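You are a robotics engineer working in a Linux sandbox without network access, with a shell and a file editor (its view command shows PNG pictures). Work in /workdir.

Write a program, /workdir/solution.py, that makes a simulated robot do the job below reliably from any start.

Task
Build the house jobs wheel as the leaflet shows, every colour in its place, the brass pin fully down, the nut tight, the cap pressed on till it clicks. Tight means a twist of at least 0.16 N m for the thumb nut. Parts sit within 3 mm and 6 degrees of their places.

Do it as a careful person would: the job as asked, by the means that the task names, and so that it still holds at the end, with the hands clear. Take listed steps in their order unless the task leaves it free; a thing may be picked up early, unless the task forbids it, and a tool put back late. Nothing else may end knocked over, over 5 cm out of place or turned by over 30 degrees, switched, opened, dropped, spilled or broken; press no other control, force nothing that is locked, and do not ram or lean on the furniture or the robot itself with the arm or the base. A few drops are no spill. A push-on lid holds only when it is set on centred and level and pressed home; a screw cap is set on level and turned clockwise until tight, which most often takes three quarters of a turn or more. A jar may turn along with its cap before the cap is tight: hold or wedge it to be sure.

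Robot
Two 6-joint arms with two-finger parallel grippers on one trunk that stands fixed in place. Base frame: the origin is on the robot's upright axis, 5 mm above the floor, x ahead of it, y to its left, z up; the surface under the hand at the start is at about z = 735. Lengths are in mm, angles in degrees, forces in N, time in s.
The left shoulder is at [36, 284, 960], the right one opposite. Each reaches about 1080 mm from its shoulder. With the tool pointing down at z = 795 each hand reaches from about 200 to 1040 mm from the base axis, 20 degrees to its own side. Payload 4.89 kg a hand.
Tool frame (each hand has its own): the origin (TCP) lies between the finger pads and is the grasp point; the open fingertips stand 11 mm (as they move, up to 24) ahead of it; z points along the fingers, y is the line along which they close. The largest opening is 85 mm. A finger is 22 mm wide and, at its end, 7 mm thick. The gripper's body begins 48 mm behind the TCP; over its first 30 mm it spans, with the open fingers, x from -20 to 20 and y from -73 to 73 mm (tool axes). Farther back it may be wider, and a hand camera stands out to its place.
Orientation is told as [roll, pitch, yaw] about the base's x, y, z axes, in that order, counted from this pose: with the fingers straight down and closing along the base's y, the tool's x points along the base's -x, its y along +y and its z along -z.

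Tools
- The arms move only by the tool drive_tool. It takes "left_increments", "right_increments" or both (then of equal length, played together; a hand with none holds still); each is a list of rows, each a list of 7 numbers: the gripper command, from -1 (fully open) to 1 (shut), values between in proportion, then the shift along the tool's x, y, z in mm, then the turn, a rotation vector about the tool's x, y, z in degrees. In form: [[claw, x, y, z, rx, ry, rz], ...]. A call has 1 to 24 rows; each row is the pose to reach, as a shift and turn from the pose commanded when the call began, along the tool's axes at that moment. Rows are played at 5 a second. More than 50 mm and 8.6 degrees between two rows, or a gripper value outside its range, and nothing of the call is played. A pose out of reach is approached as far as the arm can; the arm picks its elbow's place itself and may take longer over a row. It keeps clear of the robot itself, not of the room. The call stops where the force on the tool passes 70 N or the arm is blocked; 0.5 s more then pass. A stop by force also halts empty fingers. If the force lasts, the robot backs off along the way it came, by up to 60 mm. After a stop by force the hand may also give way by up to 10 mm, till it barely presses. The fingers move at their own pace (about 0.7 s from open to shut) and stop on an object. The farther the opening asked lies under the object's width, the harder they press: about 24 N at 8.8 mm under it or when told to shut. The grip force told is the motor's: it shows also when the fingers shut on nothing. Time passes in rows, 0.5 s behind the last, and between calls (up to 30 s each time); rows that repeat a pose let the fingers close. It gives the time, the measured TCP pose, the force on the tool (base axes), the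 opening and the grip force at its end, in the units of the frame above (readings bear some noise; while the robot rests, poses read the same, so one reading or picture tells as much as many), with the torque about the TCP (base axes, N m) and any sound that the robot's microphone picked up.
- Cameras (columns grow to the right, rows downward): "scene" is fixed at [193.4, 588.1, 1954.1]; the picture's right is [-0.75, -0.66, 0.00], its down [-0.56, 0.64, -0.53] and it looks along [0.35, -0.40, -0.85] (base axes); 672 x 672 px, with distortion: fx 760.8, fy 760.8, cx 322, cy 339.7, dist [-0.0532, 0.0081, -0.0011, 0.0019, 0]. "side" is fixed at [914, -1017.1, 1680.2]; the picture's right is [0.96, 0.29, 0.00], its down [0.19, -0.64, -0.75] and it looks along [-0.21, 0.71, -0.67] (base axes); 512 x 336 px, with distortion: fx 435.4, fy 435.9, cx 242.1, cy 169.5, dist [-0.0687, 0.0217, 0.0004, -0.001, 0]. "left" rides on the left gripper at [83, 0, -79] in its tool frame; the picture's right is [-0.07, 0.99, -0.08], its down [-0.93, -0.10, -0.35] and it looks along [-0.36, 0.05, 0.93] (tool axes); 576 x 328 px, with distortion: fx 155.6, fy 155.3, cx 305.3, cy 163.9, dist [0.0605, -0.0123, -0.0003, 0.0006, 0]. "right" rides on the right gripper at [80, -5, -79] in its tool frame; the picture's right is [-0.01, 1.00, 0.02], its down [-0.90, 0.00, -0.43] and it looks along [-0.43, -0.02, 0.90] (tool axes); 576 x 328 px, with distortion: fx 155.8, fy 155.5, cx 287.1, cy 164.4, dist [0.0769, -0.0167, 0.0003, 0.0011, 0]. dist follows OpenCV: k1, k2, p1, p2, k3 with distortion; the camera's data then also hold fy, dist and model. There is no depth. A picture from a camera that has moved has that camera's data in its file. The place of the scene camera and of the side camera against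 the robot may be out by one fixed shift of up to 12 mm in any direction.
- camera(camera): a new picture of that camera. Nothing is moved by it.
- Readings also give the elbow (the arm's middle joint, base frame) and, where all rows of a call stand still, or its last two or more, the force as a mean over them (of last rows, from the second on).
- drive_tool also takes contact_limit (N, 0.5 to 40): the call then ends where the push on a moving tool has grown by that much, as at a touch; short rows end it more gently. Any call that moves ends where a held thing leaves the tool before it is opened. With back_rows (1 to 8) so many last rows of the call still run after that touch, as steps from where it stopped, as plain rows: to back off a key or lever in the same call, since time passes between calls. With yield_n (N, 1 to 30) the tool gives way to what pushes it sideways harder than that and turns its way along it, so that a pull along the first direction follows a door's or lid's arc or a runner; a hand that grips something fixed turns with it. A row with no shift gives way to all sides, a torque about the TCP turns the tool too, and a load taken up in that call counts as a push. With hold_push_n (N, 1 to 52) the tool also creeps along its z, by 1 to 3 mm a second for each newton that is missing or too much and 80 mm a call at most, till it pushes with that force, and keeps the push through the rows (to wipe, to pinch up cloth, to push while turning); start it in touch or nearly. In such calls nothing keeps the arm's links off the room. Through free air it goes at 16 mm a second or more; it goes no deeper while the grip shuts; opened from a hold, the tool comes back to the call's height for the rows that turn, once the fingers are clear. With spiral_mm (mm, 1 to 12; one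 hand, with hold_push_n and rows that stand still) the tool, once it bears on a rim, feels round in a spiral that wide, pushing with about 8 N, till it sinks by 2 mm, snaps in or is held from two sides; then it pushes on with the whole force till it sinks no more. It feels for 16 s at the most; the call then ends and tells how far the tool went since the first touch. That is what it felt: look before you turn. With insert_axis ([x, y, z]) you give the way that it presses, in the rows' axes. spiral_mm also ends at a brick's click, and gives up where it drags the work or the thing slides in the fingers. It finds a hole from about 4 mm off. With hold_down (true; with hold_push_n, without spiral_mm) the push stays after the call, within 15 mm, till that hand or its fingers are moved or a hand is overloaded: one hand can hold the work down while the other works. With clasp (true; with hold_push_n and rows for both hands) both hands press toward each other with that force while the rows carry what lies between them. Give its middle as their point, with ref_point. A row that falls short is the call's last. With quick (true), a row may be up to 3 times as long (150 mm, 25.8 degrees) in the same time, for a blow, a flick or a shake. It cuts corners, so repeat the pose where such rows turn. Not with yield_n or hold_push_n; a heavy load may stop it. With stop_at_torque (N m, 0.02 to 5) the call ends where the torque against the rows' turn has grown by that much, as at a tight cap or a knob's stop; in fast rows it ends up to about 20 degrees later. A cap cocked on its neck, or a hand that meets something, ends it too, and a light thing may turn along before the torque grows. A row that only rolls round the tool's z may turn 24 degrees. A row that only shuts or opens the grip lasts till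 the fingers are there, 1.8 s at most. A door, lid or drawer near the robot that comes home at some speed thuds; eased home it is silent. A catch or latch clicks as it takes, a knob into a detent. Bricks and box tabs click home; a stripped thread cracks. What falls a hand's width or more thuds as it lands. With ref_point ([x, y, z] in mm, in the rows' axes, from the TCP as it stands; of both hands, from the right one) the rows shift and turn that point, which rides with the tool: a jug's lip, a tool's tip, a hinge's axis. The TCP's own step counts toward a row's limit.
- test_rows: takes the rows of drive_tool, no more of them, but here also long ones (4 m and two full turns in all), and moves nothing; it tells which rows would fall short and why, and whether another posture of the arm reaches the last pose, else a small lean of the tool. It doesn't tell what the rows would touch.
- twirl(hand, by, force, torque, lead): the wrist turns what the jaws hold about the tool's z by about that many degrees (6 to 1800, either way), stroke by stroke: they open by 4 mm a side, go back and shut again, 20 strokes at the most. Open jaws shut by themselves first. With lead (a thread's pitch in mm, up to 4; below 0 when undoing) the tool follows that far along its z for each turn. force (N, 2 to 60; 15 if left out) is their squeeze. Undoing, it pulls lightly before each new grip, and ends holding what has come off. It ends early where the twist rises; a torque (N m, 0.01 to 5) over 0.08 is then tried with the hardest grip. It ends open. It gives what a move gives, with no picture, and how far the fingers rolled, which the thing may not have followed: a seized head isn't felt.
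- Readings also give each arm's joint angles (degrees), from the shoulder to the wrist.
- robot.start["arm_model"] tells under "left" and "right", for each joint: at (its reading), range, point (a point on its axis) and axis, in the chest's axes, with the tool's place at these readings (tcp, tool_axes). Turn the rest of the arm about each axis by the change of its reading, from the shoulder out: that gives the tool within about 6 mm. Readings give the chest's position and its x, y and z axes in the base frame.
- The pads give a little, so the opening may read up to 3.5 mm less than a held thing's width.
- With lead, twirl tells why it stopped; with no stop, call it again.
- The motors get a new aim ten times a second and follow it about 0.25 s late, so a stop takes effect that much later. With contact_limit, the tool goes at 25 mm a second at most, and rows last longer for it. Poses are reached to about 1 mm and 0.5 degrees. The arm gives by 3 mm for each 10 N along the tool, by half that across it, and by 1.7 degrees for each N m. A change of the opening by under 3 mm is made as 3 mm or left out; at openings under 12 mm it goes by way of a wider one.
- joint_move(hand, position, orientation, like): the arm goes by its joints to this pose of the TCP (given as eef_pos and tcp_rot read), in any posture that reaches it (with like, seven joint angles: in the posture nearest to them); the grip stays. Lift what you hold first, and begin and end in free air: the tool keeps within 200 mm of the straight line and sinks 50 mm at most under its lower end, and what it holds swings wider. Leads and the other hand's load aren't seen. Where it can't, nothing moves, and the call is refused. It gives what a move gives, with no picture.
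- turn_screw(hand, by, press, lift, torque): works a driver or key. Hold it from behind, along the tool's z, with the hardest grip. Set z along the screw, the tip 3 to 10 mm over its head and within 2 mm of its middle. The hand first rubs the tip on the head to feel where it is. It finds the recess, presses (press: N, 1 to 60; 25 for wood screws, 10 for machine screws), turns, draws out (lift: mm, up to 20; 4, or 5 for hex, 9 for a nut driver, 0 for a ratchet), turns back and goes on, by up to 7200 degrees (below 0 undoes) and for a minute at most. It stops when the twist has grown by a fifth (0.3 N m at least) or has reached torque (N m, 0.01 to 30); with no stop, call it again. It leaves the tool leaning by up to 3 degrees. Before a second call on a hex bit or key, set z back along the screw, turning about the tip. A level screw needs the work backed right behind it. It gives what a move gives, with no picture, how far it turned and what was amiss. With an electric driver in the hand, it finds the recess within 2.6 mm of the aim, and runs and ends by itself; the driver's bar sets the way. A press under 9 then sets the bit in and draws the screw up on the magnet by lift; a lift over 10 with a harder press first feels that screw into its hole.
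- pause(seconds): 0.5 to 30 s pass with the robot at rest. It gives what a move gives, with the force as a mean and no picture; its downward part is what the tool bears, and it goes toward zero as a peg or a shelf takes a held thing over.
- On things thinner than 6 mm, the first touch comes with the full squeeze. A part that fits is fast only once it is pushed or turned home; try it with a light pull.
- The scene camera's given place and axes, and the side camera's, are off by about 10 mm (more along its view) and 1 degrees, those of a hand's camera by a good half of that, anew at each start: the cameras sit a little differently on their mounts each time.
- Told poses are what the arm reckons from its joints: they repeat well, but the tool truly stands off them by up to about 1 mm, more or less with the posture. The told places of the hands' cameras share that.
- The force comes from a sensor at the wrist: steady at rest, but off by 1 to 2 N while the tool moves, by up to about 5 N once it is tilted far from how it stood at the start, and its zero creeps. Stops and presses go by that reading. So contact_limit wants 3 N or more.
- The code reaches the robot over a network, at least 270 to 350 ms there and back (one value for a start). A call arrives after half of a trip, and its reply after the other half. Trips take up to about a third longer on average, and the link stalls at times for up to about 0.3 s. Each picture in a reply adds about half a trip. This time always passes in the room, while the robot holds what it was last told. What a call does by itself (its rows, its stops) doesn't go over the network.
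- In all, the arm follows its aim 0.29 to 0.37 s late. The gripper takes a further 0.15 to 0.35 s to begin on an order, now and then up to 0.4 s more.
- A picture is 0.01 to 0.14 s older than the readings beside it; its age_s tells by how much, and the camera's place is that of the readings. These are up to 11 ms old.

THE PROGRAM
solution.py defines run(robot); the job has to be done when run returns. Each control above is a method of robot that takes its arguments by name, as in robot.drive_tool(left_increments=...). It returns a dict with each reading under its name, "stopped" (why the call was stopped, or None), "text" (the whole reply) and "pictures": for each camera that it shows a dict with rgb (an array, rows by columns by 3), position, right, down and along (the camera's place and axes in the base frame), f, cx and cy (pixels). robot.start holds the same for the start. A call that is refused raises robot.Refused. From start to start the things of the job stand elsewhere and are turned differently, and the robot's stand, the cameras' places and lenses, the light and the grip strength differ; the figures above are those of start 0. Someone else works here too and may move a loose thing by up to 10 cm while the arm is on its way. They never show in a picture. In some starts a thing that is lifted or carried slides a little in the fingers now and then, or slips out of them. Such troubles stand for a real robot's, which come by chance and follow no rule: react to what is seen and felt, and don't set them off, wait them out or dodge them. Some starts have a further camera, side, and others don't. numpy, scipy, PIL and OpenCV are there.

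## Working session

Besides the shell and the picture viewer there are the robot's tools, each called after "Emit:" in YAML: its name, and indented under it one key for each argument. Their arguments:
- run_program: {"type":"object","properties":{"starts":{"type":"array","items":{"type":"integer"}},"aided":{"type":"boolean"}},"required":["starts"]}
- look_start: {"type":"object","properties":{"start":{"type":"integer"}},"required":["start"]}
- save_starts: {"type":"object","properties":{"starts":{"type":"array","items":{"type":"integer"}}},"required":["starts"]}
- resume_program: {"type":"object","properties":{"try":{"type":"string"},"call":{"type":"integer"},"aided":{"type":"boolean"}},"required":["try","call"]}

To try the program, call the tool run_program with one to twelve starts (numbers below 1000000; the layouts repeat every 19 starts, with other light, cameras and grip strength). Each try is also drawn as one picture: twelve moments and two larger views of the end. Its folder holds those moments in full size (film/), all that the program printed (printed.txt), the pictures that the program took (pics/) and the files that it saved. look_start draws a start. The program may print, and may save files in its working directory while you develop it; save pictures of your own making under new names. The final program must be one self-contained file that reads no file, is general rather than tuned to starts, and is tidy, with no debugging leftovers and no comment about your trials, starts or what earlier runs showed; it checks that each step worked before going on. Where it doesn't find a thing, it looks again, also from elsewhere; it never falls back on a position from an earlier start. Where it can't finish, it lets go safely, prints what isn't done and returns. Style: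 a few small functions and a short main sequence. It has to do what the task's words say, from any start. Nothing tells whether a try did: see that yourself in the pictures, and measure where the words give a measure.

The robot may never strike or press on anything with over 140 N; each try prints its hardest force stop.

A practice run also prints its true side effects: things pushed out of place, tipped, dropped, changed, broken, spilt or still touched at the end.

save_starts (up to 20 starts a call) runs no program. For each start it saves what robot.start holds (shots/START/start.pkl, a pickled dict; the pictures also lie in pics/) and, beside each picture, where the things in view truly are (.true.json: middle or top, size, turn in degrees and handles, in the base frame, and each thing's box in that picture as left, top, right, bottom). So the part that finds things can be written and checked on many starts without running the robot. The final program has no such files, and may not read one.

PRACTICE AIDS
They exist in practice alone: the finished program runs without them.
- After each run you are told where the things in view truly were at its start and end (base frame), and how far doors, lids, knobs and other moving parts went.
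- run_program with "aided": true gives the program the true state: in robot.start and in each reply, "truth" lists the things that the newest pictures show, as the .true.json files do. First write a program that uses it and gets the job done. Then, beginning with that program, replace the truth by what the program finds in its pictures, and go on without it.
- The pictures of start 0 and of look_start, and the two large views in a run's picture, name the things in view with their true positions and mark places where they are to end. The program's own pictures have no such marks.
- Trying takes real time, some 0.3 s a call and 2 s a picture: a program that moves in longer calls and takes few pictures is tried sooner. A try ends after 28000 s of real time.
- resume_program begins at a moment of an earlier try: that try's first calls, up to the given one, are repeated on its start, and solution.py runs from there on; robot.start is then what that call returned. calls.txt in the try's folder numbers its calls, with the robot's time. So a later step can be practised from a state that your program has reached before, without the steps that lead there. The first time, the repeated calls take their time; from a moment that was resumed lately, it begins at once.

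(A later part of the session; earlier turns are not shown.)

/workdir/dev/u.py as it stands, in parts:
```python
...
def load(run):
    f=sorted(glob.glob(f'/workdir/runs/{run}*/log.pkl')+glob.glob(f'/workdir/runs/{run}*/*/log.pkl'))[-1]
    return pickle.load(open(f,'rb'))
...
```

```bash
cd /workdir; sed -n 560,1072p solution.py
```

```text
        start, end = (raised(p, max(0, self.table + TRAVEL - p[Z, 3])) for p in (self.aim, pose))
        corners = [start, self.safe(start), self.safe(end), end]
        self.follow([corner for corner in corners if self.posture(corner)[0] < REACH + 5] + [pose])

    def slide(self, pose, pace, limit=4):
        """Moves straight by pace mm a row, and stops at a touch."""
        rows = int(norm(pose[:3, 3] - self.aim[:3, 3]) / pace) + 1
        self.drive([self.between(self.aim, pose, (row + 1) / rows) for row in range(rows)], contact_limit=limit)

    def lower(self, height, pace):
        self.slide(raised(self.aim, height - self.aim[Z, 3]), pace)

    def push(self, force, rows=8, **options):
        """Presses straight down, and goes on pressing till the next move."""
        down = (self.aim[Z, :3] * [1, -1, 1]).tolist()
        if self.drive([self.aim] * rows, hold_push_n=force, insert_axis=down, **options):
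            self.aim = raised(self.pose, -GIVE * self.reply[f'{self.side}_ft_force'][Z])

    def grip(self, opening):
        self.opening = opening
        self.drive([self.aim] * 2)

    def park(self):
        self.go(frame([430, 462 * self.sign, self.table + 300]))

    def look(self):
        picture = self.robot.camera(camera=self.side)['pictures'][self.side]
        self.pose = camera_pose(picture) @ inv(self.told_mount)
        lag = difference(self.aim, self.pose)
        self.aim = self.aim @ nudge(lag - .7 * lag.clip(-.6, .6))
        return View(picture, self.pose, self.mount, self.width, self.table, self.leaflet)

    def look_at(self, point, yaw, pitch, distance, aside=0):
        """A picture of a point from this direction and distance, with room to see what lies behind it."""
        lean = np.clip(30 - np.degrees(self.rear), 5, 25)
        eye = frame(point, yaw, pitch) @ frame([0, aside, distance * self.zoom], 0, lean)
        self.go(self.safe(eye @ frame(-self.mount[:3, 3])))
        return self.look()


class Bench:
    """The two hands, of which one works at a time, what has been built, and where the parts first lay."""

    def __init__(self, robot):
        self.hands = self.left, self.right = Hand(robot, 'left'), Hand(robot, 'right')
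        self.hand, self.built, self.homes = self.left, {}, {}

    def use(self, hand):
        if hand is not self.hand:
            self.hand.park()
            self.hand = hand
        return hand

    def use_over(self, seat):
        """Goes on with a hand that can stand upright over a seat."""
        def strain(hand):
            return max(REACH, hand.posture(frame(apply(hand.board @ seat, 80 * UP)))[0]) + (hand is not self.hand)

        return self.use(min(self.hands, key=strain))

    def assembly(self, floor):
        """Points of the board, its post and the parts on it that stand higher than the floor."""
        points = [grid([15, 0, 0], (150, 135), 10).reshape(-1, 3)] + [circle(4, z, 6) for z in range(10, 61, 10)]
        for name, seat in self.built.items():
            part = PARTS[name]
            margins = range(0, -61 if name == 'wheel' else -11, -10)
            points += [apply(seat, shell(part.shapes[0], margin)[-1]) for margin in margins]
            points += [apply(seat, circle(part.width / 2, part.height, 12))]
        points = apply(self.hand.board, np.concatenate(points))
        return points[points[:, Z] > floor]


# ---------------------------------------------------------------- finding

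def find_wood(views, centre):
    """The score and the rough pose of the board's bare wood, whose size is not yet known."""
    places = grid(centre, 320, WOOD.step)
    return max((search(views, WOOD, places, scale) for scale in (.9, .97, 1.04, 1.11)), key=lambda match: match[0])


def find_board(hand):
    """Finds the board and calibrates the hand's camera on it."""
    for x, y in ((640, 0), (560, 0), (660, 80), (660, -80), (500, 0)):
        hand.go(frame([x, y, hand.table + 310]))
        score, wood = find_wood([hand.look()], [680, 0, hand.table + 14])
        if score > .18:
            views = [hand.look_at(wood[:3, 3] - [15, 0, 0], yaw - 25 * hand.sign, *rest) for yaw, *rest in STATIONS]
            _, wood = find_wood(views, wood[:3, 3])
            board, share, mount = best(calibrate(views, wood @ turn, hand.mount) for turn in turns(90))
            if share > .8:
                hand.board, hand.mount, hand.table = board, mount, apply(board, -14 * UP)[Z]
                for view in views:
                    view.mount = mount
                return views
    raise Trouble('the board was not found')


def read_leaflet(hand, views):
    """Finds the leaflet and reads the orders of the plates and of the pegs from it."""
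    middle = hand.board[:3, 3] * [1, 1, 0] + hand.table * UP
    for aside in (0, -80, 80, 0):
        hand.go(hand.safe(frame(middle + [62, aside, 234], 0, -15)))
        views = [*views, hand.look()]
        score, leaflet = search(views, LEAFLET, grid(middle + [250, 0, 3.5], 320, LEAFLET.step))
        if score > .3:
            hand.leaflet = refine(views, LEAFLET, leaflet, [SCALE])[0]
            drawing = hand.leaflet @ PANEL
            pose = frame(drawing[:3, 3], heading(hand.leaflet), -46) @ frame([52, 0, 56])
            hand.go(pose if hand.posture(pose)[0] < REACH else hand.safe(pose))
            view = hand.look()
            view.leaflet = None
            drawing, share = best(refine([view], DRAWING, drawing @ frame([0, y, 0]), [SCALE]) for y in (0, -35, 35))
            orders = colour_order(view, drawing, PLATES, 102, 12), colour_order(view, drawing, PEGS, 56, 4)
            if share > .75 and all(orders):
                return orders
        hand.go(hand.safe(raised(hand.aim, 50)))
        views, hand.leaflet = [], None
    raise Trouble('the leaflet could not be read')


def survey(hand, shift=0):
    """Takes pictures of the hand's half of the table."""
    hand.views, hand.opening, (x, y, _) = [], 85, hand.board[:3, 3]
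    near = min(420, 330 + 260 * np.tan(hand.rear))
    for ahead, aside, pitch in ((x + 60, 0, -15), (x + 75, 280, 0), (x + 185, 470, -20), (640, 470, 0), (560, 200, 0),
                                (near, 60, 0), (near, 430, 0)):
        hand.go(hand.safe(frame([ahead - shift, y + hand.sign * (aside + shift), hand.table + 190], 0, pitch)))
        hand.views.append(hand.look())


def beside(board, points):
    """How far the points lie outside the board's edge."""
    return (abs(apply(inv(board), points)[..., :2] - [15, 0]) - [150, 135]).max(-1)


def matches(hand, views, part, centre, half, levels, barred):
    """The score, pose and shape of the best match round a centre for each of a part's shapes on each level."""
    for shape, level in product(part.shapes, levels):
        middle, span = (hand.board[:3, 3], 240) if level else (centre, half)
        places = grid([*middle[:2], hand.table + level * hand.scale], span, shape.step)
        allowed = [beside(hand.board, places) < 40 if level else beside(hand.board, places) > 0,
                   (abs(places - centre)[..., :2] <= half).all(-1),
                   (abs(apply(inv(hand.leaflet), places)[..., :2] - [100, 0]) > [103, 223]).any(-1),
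                   *(norm((places - spot)[..., :2], axis=-1) > radius for spot, radius in barred)]
        if np.all(allowed, 0).any():
            score, pose = search(views, shape, places, hand.scale, np.all(allowed, 0))
            yield score * (.85 if level else 1), pose, shape


def identify(hand, views, part, spot, levels, barred):
    """The shape and pose that fit a part near a spot best, or None. An untouched part most likely stands upright."""
    fits, odds = [], 3 if len(levels) == 1 else 1.25
    for score, guess, shape in matches(hand, views, part, spot, 180, levels, barred):
        pose, share = locate(views, shape, guess, hand.table) if score > .28 else (guess, 0)
        if share > .6 and all(norm(pose[:2, 3] - other[:2]) > radius for other, radius in barred):
            fits.append(((shape, pose), score * share * odds ** shape.upright[Z, Z]))
    return best(fits)[0] if fits else None


def look_over(bench, point, opening):
    """Two pictures from above a point, by the hand that suits it."""
    hand, views = bench.use(bench.left if point[Y] + 140 * bench.hand.sign > 0 else bench.right), []
    hand.opening, side = opening, np.sign(hand.aim[Y, 3] - point[Y])
    for aside in (60 * side, -60 * side):
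        poses = [frame([*point[:2], hand.table], yaw, pitch) @ frame([20, aside + shift, TRAVEL + 10])
                 for shift, yaw, pitch in product((0, -50, 50), (0, -30, 30), range(0, -41, -10))]
        costs = [hand.cost(pose, opening, np.empty((0, 3)), hand.table + 50)
                 + abs(apply(inv(pose), point)[Y] + aside) / 2 for pose in poses]
        hand.go(poses[np.argmin(costs)] if min(costs) < np.inf else hand.safe(poses[0]))
        views.append(hand.look())
    return views


def find_part(bench, name, tried):
    """Finds a loose part and looks at it from above: its shape, its pose and the pictures."""
    part = PARTS[name]
    for shift in (0, 40, -40):
        for hand in sorted(bench.hands, key=lambda h: h is not bench.hand):
            if shift or not hand.views:
                survey(bench.use(hand), shift)
        levels = (0, 12, 22, 31) if tried or shift else (0,)
        taken = [(bench.hand.board @ seat)[:3, 3] for other, seat in bench.built.items() if 'plate' not in other]
        futile = [spot for spot in tried if np.sum(norm(tried - spot, axis=1) < 5) > 2 and not shift]
        barred = [(spot, .7 * part.width) for spot in taken + futile]
        for _ in range(6):
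            rough = [matches(hand, hand.views, part, [690, 270 * hand.sign, 0], (440, 490), levels, barred)
                     for hand in bench.hands]
            score, pose, _ = max(chain(*rough), key=lambda match: match[0])
            for _ in range(2 if score > .23 else 0):
                views, spot = look_over(bench, pose[:3, 3], part.width * bench.hand.scale + SLACK), pose[:3, 3]
                found = identify(bench.hand, views, part, spot, levels, barred)
                if not found:
                    barred.append((spot, part.width + 10))
                    break
                shape, pose = found
                if norm(pose[:2, 3] - spot[:2]) < 30:
                    tried.append(pose[:3, 3])
                    return shape, pose, views
    raise Trouble(f'the {name} was not found')


def see_board(hand, yaw, load=None):
    """Looks at the board with the hand at this yaw, past the points of its load, and notes where the board now is."""
    for height in (TRAVEL - 10, TRAVEL + 30, TRAVEL + 80):
        back = np.clip(175 * hand.scale - (height + 85) * np.tan(hand.rear), 80, 155)
        hand.go(hand.safe(frame(hand.board[:3, 3], yaw) @ frame([80 - back, 0, height])))
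        view = hand.look()
        if load is not None:
            view.hide(apply(view.hand, load))
        board, share = refine([view], BOARD, hand.board)
        if share > .8:
            hand.board = board
            return view
        score, wood = search([view], WOOD, grid(hand.board[:3, 3], 320, WOOD.step), hand.scale)
        if score > .1:
            wood = max((wood @ turn for turn in turns(90)), key=lambda pose: pose[:3, X] @ hand.board[:3, X])
            hand.board = refine([view], BOARD, wood, doubt=2)[0]
    raise Trouble('the board was lost from sight')


def sits(bench, name, seat, contrast=0):
    """Whether a part is seen on its seat with at least this contrast and, if it is a large one, all the way down."""
    hand, shape = bench.hand, PARTS[name].shapes[0]
    hand.follow([raised(hand.aim, 55)])
    views = [hand.look(), see_board(hand, heading(hand.aim))]
    pose, share = align(views[1], shape, hand.board @ seat)
    if shape.step > 2:
        pose, share = refine(views, shape, pose, [Z, ROLL] if 'plate' in name else [Z], 0)
    error, rim = inv(hand.board @ seat) @ pose, shell(shape, 0)[0]
    seen = share > .45 and views[1].contrast(shape, pose[None])[0] >= contrast
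    return seen and norm(error[:2, 3]) < 3 and abs(apply(error, rim)[:, Z]).max() < 3.5


# ---------------------------------------------------------------- handling

def grasp(part, shape, hold, pitch, scale):
    """The hand's pose, in a part's frame, that takes it with the lowest fingertip corner at the shape's height."""
    off_centre = np.clip(pitch / 2, -7, 7)
    height = shape.low * scale + (11 - abs(off_centre)) * abs(np.sin(np.radians(pitch)))
    return hold @ scaling(1 / scale) @ frame(height * UP, 0, pitch) @ frame([-off_centre, 0, tip(part.width * scale)])


def plan(bench, hand, part, shape, pose, things, seats):
    """The grasp to take a part with, and the one of the seats to put it on, that leave the hand the most room."""
    opening, ground = part.width * hand.scale + SLACK, min(pose[Z, 3], hand.table + 45)
    things = np.r_[things, bench.assembly(pose[Z, 3] + shape.low)]
    built = bench.assembly((hand.board @ seats[0])[Z, 3] + part.shapes[0].low + 1)
    pitches = (0, *range(-35, 36, 10)) if shape is part.shapes[0] else range(-60, 61, 5)
    grasps = [(grasp(part, shape, hold, pitch, hand.scale), norm(hold[:2, 3]) / 4)
              for hold in shape.holds for pitch in pitches]
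    options = [(hand.cost(pose @ grip, opening, things, ground) + extra, grip) for grip, extra in grasps]
    least, choice, floor = np.inf, None, hand.table + 23 * (beside(frame(), seats[0][:3, 3]) < 0)
    for cost, grip in sorted(options, key=lambda option: option[0]):
        for seat in seats if cost < least else []:
            total = cost + hand.cost(hand.board @ seat @ inv(shape.upright) @ grip, opening, built, floor)
            if total < least:
                least, choice = total, (grip, seat)
    return choice


def pick(hand, shape, pose, views, grip, bumps):
    """Looks at the part once more from close by and takes it: its pose in the hand's frame."""
    hand.go(raised(pose @ grip, 58 - shape.low))
    close = hand.look()
    in_sight = close.sees(apply(pose, shape.outline[:, 0, :3])).mean() > .3
    pose, share = locate([*views, close] if in_sight else views, shape, pose, hand.table)
    if share < .5:
        raise Trouble('the part has moved')
    hand.follow([raised(pose @ grip, 46 - shape.low)])
    hand.slide(pose @ grip, 4)
    if hand.pose[Z, 3] > (pose @ grip)[Z, 3] + 2.5:
        bumps.extend(apply(hand.pose, [[0, side * (hand.width / 2 + 4), 5 - tip(hand.width)] for side in (1, -1)]))
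        raise Trouble('the fingers met something')
    hand.grip(0)
    held = inv(hand.pose) @ pose
    held[Y, 3] = inv(grip)[Y, 3]
    return held


def holds(hand, part):
    return abs(hand.width + 1 - part.width * hand.scale) < 3


def check_grip(hand, part):
    if not holds(hand, part):
        raise Trouble('the part is not in the hand')


def pass_over(bench, part, shape, held, seat):
    """Passes a plate that lay face down to the other hand, which takes it from its face: that hand's grasp."""
    giver, taker = sorted(bench.hands, key=lambda hand: hand is not bench.hand)
    flipped = held @ nudge([part.height, 180], [Z, ROLL])
    fingers = np.r_[oblong(-11, 11, giver.width / 2 + 4, -tip(giver.width)), HEELS]
    meeting = [max(470, giver.board[X, 3] - 220), 0, giver.table + 190]
    offers = [frame(meeting, -60 * giver.sign, -75) @ turn for turn in turns(180)]
    for offer in sorted(offers, key=lambda pose: -(pose @ flipped)[Z, Z].round(1)):
        choice = plan(bench, taker, part, shape, offer @ flipped, apply(offer, fingers), [seat])
        if choice:
            giver.go(offer)
            taker.opening = 85
            taker.go(offer @ flipped @ choice[0] @ frame(60 * UP))
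            taker.slide(offer @ flipped @ choice[0], 4, 8)
            taker.grip(0)
            bench.hand, idle = (taker, giver) if holds(taker, part) else (giver, taker)
            idle.grip(85)
            idle.follow([idle.aim @ frame(60 * UP)])
            idle.park()
            bench.hand.follow([frame(bench.hand.aim[:3, 3])])
            if idle is giver:
                return choice[0]
    raise Trouble('the plate could not be turned over')


def sink(hand, height, pace, force, short=2.5):
    """Lowers the held part to a height, feeling for the way in where it catches, and tells whether it got there."""
    hand.lower(height, pace)
    if hand.pose[Z, 3] > height + short:
        hand.push(force, 10)
    if hand.pose[Z, 3] > height + short:
        hand.push(max(10, force), 2, spiral_mm=3)
    return hand.pose[Z, 3] < height + short + 1


def wheel_play(bench, view):
    """How the wheel stands shifted and turned on the board."""
    board = bench.hand.board
    for name, seat in bench.built.items():
        if seat[Z, 3] + PARTS[name].height > 20 and name != 'wheel':
            view.hide(apply(board @ seat, shell(PARTS[name].shapes[0], 3).reshape(-1, 3)))
    wheel, share = align(view, PARTS['wheel'].shapes[0], board @ SEATS['wheel'])
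    return inv(board) @ wheel @ inv(SEATS['wheel']) if share > .6 else frame()


def put(bench, name, shape, held, seat):
    """Carries the part to the board and slips it on to its seat."""
    hand, part = bench.hand, PARTS[name]
    seat, above = raised(seat, shape.rest) @ inv(shape.upright), (part.depth - shape.rest) * hand.scale
    force, short = float(np.clip(part.force, 8, 18)), 8 if above > 15 and not part.force else 2.5
    for _ in range(2):
        check_grip(hand, part)
        view = see_board(hand, heading(hand.board @ seat @ inv(held)), apply(held, shell(shape, 3).reshape(-1, 3)))
        play = wheel_play(bench, view) if name == 'pin' or 'peg' in name else frame()
        hand.go(raised(hand.board @ play @ seat @ inv(held), above + 13))
        view = hand.look()
        check_grip(hand, part)
        if name != 'cap':  # the white cap doesn't show against the wheel
            held = in_hand(view, shape, held)
        goal = hand.board @ play @ seat @ inv(held)
        hand.follow([raised(goal, above + 7)])
        if sink(hand, goal[Z, 3] + max(above - 8, 1), 2, force):
            if abs(heading(play)) > 1:
                hand.slide(frame(apply(hand.board @ frame(yaw=-heading(play)), (play @ seat)[:3, 3])
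                                 - (hand.board @ play @ seat)[:3, 3]) @ hand.aim, 1.5, 8)
            if hand.pose[Z, 3] < goal[Z, 3] + .5 or sink(hand, goal[Z, 3] - 1, 3.5 if above > 15 else 2, force, short):
                return hand.grip(hand.width + SLACK)
    raise Trouble(f'the {name} would not go on')


def press(bench, name, seat):
    """Presses a part home with the shut fingertips, and tells whether it is down and, if it is the cap, has clicked."""
    hand, part = bench.use_over(seat), PARTS[name]
    top = apply(hand.board @ seat, part.height * UP)
    things = bench.assembly(top[Z] - 3)
    pose = min((frame(top + (tip(0) - 1.2) * UP, heading(hand.aim) + yaw) for yaw in range(0, 360, 30)),
               key=lambda option: hand.cost(option, 0, things, hand.table))
    hand.go(raised(pose, 60))
    hand.grip(0)
    hand.follow([raised(pose, max(shape.rest for shape in part.shapes) + 8)])
    hand.lower(pose[Z, 3] - 5, 2)
    if hand.reply['stopped']:
        hand.push(part.force, 12)
    if hand.pose[Z, 3] > pose[Z, 3] + 1:
        hand.push(52, 12)
    proud = hand.pose[Z, 3] - pose[Z, 3]
    hand.follow([raised(pose, 30)])
    return abs(proud) < 2.5 and (name != 'cap' or any(each.clicked for each in bench.hands))


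def screw(hand, pace):
    """Turns the held nut down its thread by pace degrees a row, and tells whether it ran freely."""
    stroke = [hand.aim @ frame(-1.25 * hand.scale * turn / 360 * UP, -turn) for turn in np.arange(1, 15) * pace]
    return hand.drive(stroke, stop_at_torque=TWIST)


def tighten(bench, name, seat):
    """Runs the nut down the post till it resists, and tells whether it then withstands a slow stroke too."""
    hand, part, snug = bench.use_over(seat), PARTS[name], False
    width, yaw = part.width * hand.scale, 161 - hand.posture(frame(hand.board[:3, 3]))[1]
    hand.opening = width + SLACK
    see_board(hand, yaw - 30)
    pose = frame(apply(hand.board @ seat, (part.shapes[0].rest + 3.5) * UP) + tip(width) * UP, yaw)
    hand.go(raised(pose, 25))
    hand.slide(pose, 4)
    for _ in range(16):
        hand.grip(0)
        if not holds(hand, part):
            break
        resists = not all(screw(hand, 2.3 if snug else 11.5) for _ in range(2))
        hand.grip(width + SLACK)
        if snug and resists:
            return True
        snug = resists
        hand.follow([frame(hand.aim[:3, 3], yaw)])
    hand.grip(width + SLACK)
    return False


def square_wheel(bench):
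    """Pinches a peg at its very place, which turns the wheel to the middle of the play that the pin leaves it."""
    hand, peg, lead = bench.use_over(frame()), PARTS['red peg'], 0
    opening, things = peg.width * hand.scale + SLACK, bench.assembly(hand.table + 35)
    for pinches in range(4):
        hand.opening = opening
        play = heading(wheel_play(bench, see_board(hand, 0)))
        if abs(play) < .8 + .2 * pinches:
            break
        lead -= play * (pinches > 0)
        poses = [hand.board @ frame(yaw=quarter + lead) @ PEG_SEAT @ grasp(peg, peg.shapes[0], hold, 0, hand.scale)
                 for quarter in QUARTERS for hold in turns(180)]
        pose = min(poses, key=lambda option: hand.cost(option, opening, things, hand.table))
        hand.go(raised(pose, 35))
        hand.slide(pose, 4)
        hand.grip(0)
        hand.grip(opening)


def set_down(bench, pose):
    """If the fingers are still shut, puts what they hold on the table and opens them."""
    hand = bench.hand
    if hand.opening == 0:
        try:
            hand.grip(0)
            if hand.width > 4:
                hand.go(raised(pose, 20))
                hand.lower(pose[Z, 3], 3)
        finally:
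            hand.grip(hand.width + SLACK)
            bench.left.views, bench.right.views = [], []


def carry(bench, name, seat, found, bumps):
    """Takes a part to its seat. If no grasp serves for that, lays it down handier and tells that it isn't there yet."""
    hand, part, (shape, pose, views) = bench.hand, PARTS[name], found
    things = clutter(views, shape, pose, hand.table)
    things = np.vstack([things[beside(hand.board, things) > 3], *bumps])
    choice = direct = plan(bench, hand, part, shape, pose, things, [seat @ turn for turn in part.turns])
    spare = frame([*bench.homes.setdefault(name, pose[:2, 3]), hand.table], heading(pose)) @ scaling(hand.scale)
    if not direct and len(part.shapes) > 1:
        beds = [inv(hand.board) @ frame([*bench.homes[f'{colour} plate'], hand.table], yaw) @ scaling(hand.scale)
                for colour in PLATES for yaw in range(120, 241, 30)]
        choice = plan(bench, hand, part, shape, pose, things, [bed @ part.shapes[1].upright for bed in beds])
    if not choice:
        raise Trouble(f'the {name} lies out of reach')
    grip, seat = choice
    try:
        held = pick(hand, shape, pose, views, grip, bumps)
        for view in bench.left.views + bench.right.views:
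            view.hide(apply(pose, shell(shape, 0).reshape(-1, 3)))
        if 'plate' in name and not labelled(views, pose):
            grip = pass_over(bench, part, shape, held, seat)
            held = inv(grip)
        if direct:
            put(bench, name, shape, held, seat)
    finally:
        set_down(bench, (spare if direct else hand.board @ seat @ inv(shape.upright)) @ grip)
    return bool(direct)


def fit_part(bench, name, seat):
    """Finds a part, puts it on its seat in the board's frame and makes sure that it sits there."""
    part, bumps, tried = PARTS[name], [], []
    finish = tighten if name == 'nut' else press if part.force else sits
    for _ in range(10):
        found = find_part(bench, name, tried)
        with suppress(Trouble):
            if carry(bench, name, seat, found, bumps) and finish(bench, name, seat):
                return
        with suppress(Trouble):  # a part that slipped out may have fallen on to its seat
            if sits(bench, name, raised(seat, part.shapes[0].rest), .35) and finish(bench, name, seat):
                return
        bench.hand.views = []
    raise Trouble(f'the {name} could not be fitted')


def steps(plates, pegs):
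    """The parts in the leaflet's order, each with its seat in the board's frame."""
    return {**{f'{colour} plate': turn @ frame(MID) for colour, turn in zip(plates, turns(90))}, **SEATS,
            **{f'{colour} peg': turn @ PEG_SEAT for colour, turn in zip(pegs, turns(90))}}


def prepare(bench):
    """Looks the bench over with both hands: the orders of the plates and of the pegs on the leaflet."""
    hand = bench.use(bench.right)
    orders = read_leaflet(hand, find_board(hand))
    survey(hand)
    bench.left.leaflet = hand.leaflet
    find_board(bench.use(bench.left))
    return orders


def run(robot):
    bench = Bench(robot)
    try:
        for name, seat in steps(*prepare(bench)).items():
            fit_part(bench, name, seat)
            bench.built[name] = seat
        square_wheel(bench)
    except (Trouble, robot.Refused) as trouble:
        missing = ', '.join(name for name in PARTS if name not in bench.built) or 'squaring the wheel'
        print(f'Not done: {missing} ({trouble}).')
    with suppress(Trouble, robot.Refused):
        bench.hand.grip(bench.hand.opening or bench.hand.width + SLACK)
        bench.hand.park()
```

View /workdir/v/c036.png

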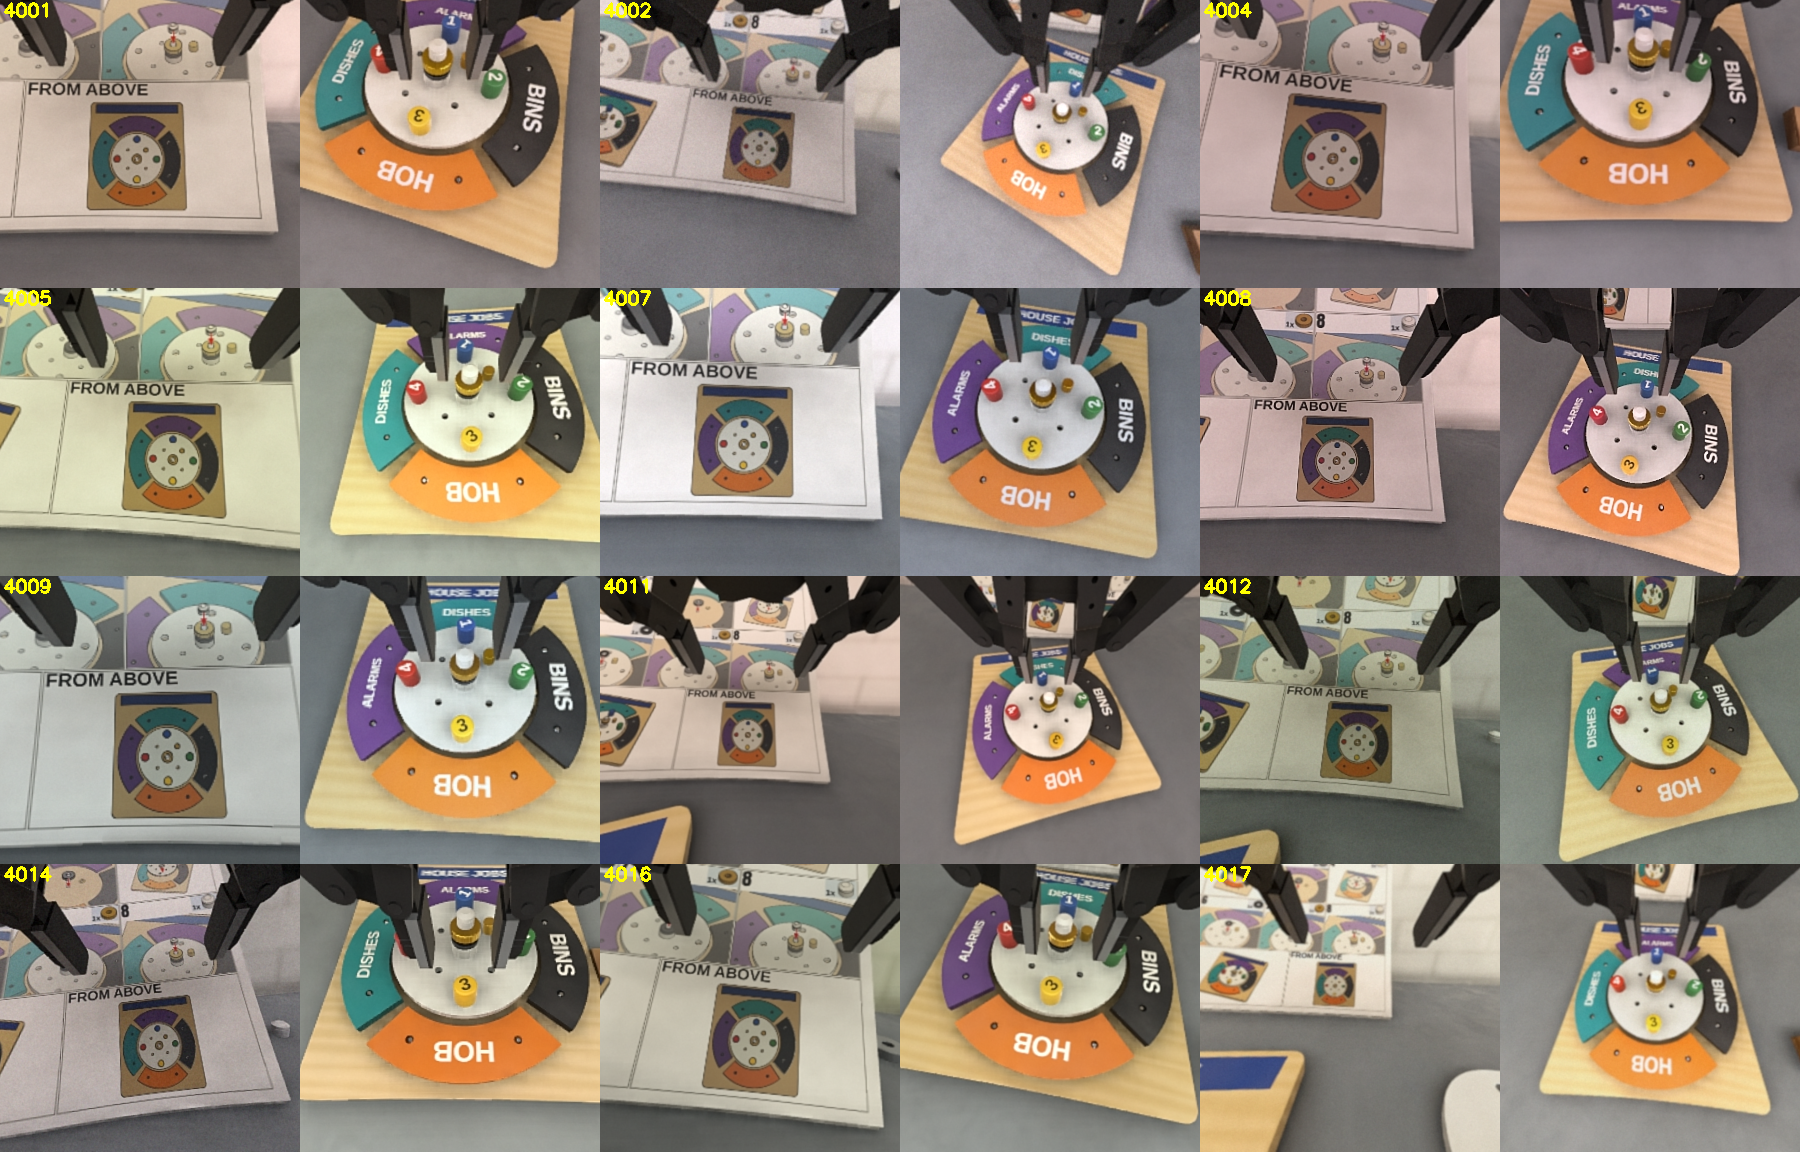

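```bash
cd /workdir/dev; cat > t95.py <<'E'
import glob,cv2,json,sys,numpy as np
from u import sheet
rows=[]
for d in sorted(glob.glob('/workdir/runs/036*')):
    F=[f for f in sorted(glob.glob(d+'/pics/*.png')) if '/000_' not in f]
    J=[json.load(open(f[:-4]+'.json')) for f in F]; z=np.array([j['position'][2] for j in J])
    S=[i for i in range(len(F)-6) if np.ptp(z[[i+1,i+3,i+4,i+5,i+6]])<3 and z[i]<z[i+1]-10 and z[i+2]<z[i+1]-10]
    num=lambda i:F[i].split('/')[-1][:5]
    for i in S[2:]:
        if i-7 in S: continue
        pair = i+7 in S
        r=[]
        for k in(i-7,i-6,i-5,i-4,i-3,i-1):
            im=cv2.imread(F[k]); cv2.putText(im,d[-4:]+' '+num(k)+(' P' if pair else ' S'),(3,30),0,1,(0,255,255),2); r.append(cv2.resize(im,(320,182),interpolation=cv2.INTER_AREA))
        rows.append(np.hstack(r)); print(d[-4:],num(i),pair)
cv2.imwrite('/workdir/v/r1.png',np.vstack(rows[:6]))
cv2.imwrite('/workdir/v/r2.png',np.vstack(rows[6:12]))
cv2.imwrite('/workdir/v/r3.png',np.vstack(rows[12:]))
E
python t95.py
```

```text
4001 108_l True
4001 207_l True
4001 377_r True
4004 102_l False
4008 277_r True
4011 109_l True
4011 209_l True
4011 330_r True
4012 223_l False
4012 308_r True
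4014 118_l True
4014 189_l False
4014 245_l True
4014 355_r True
4014 659_r True
4014 708_r True
4017 315_r True
```

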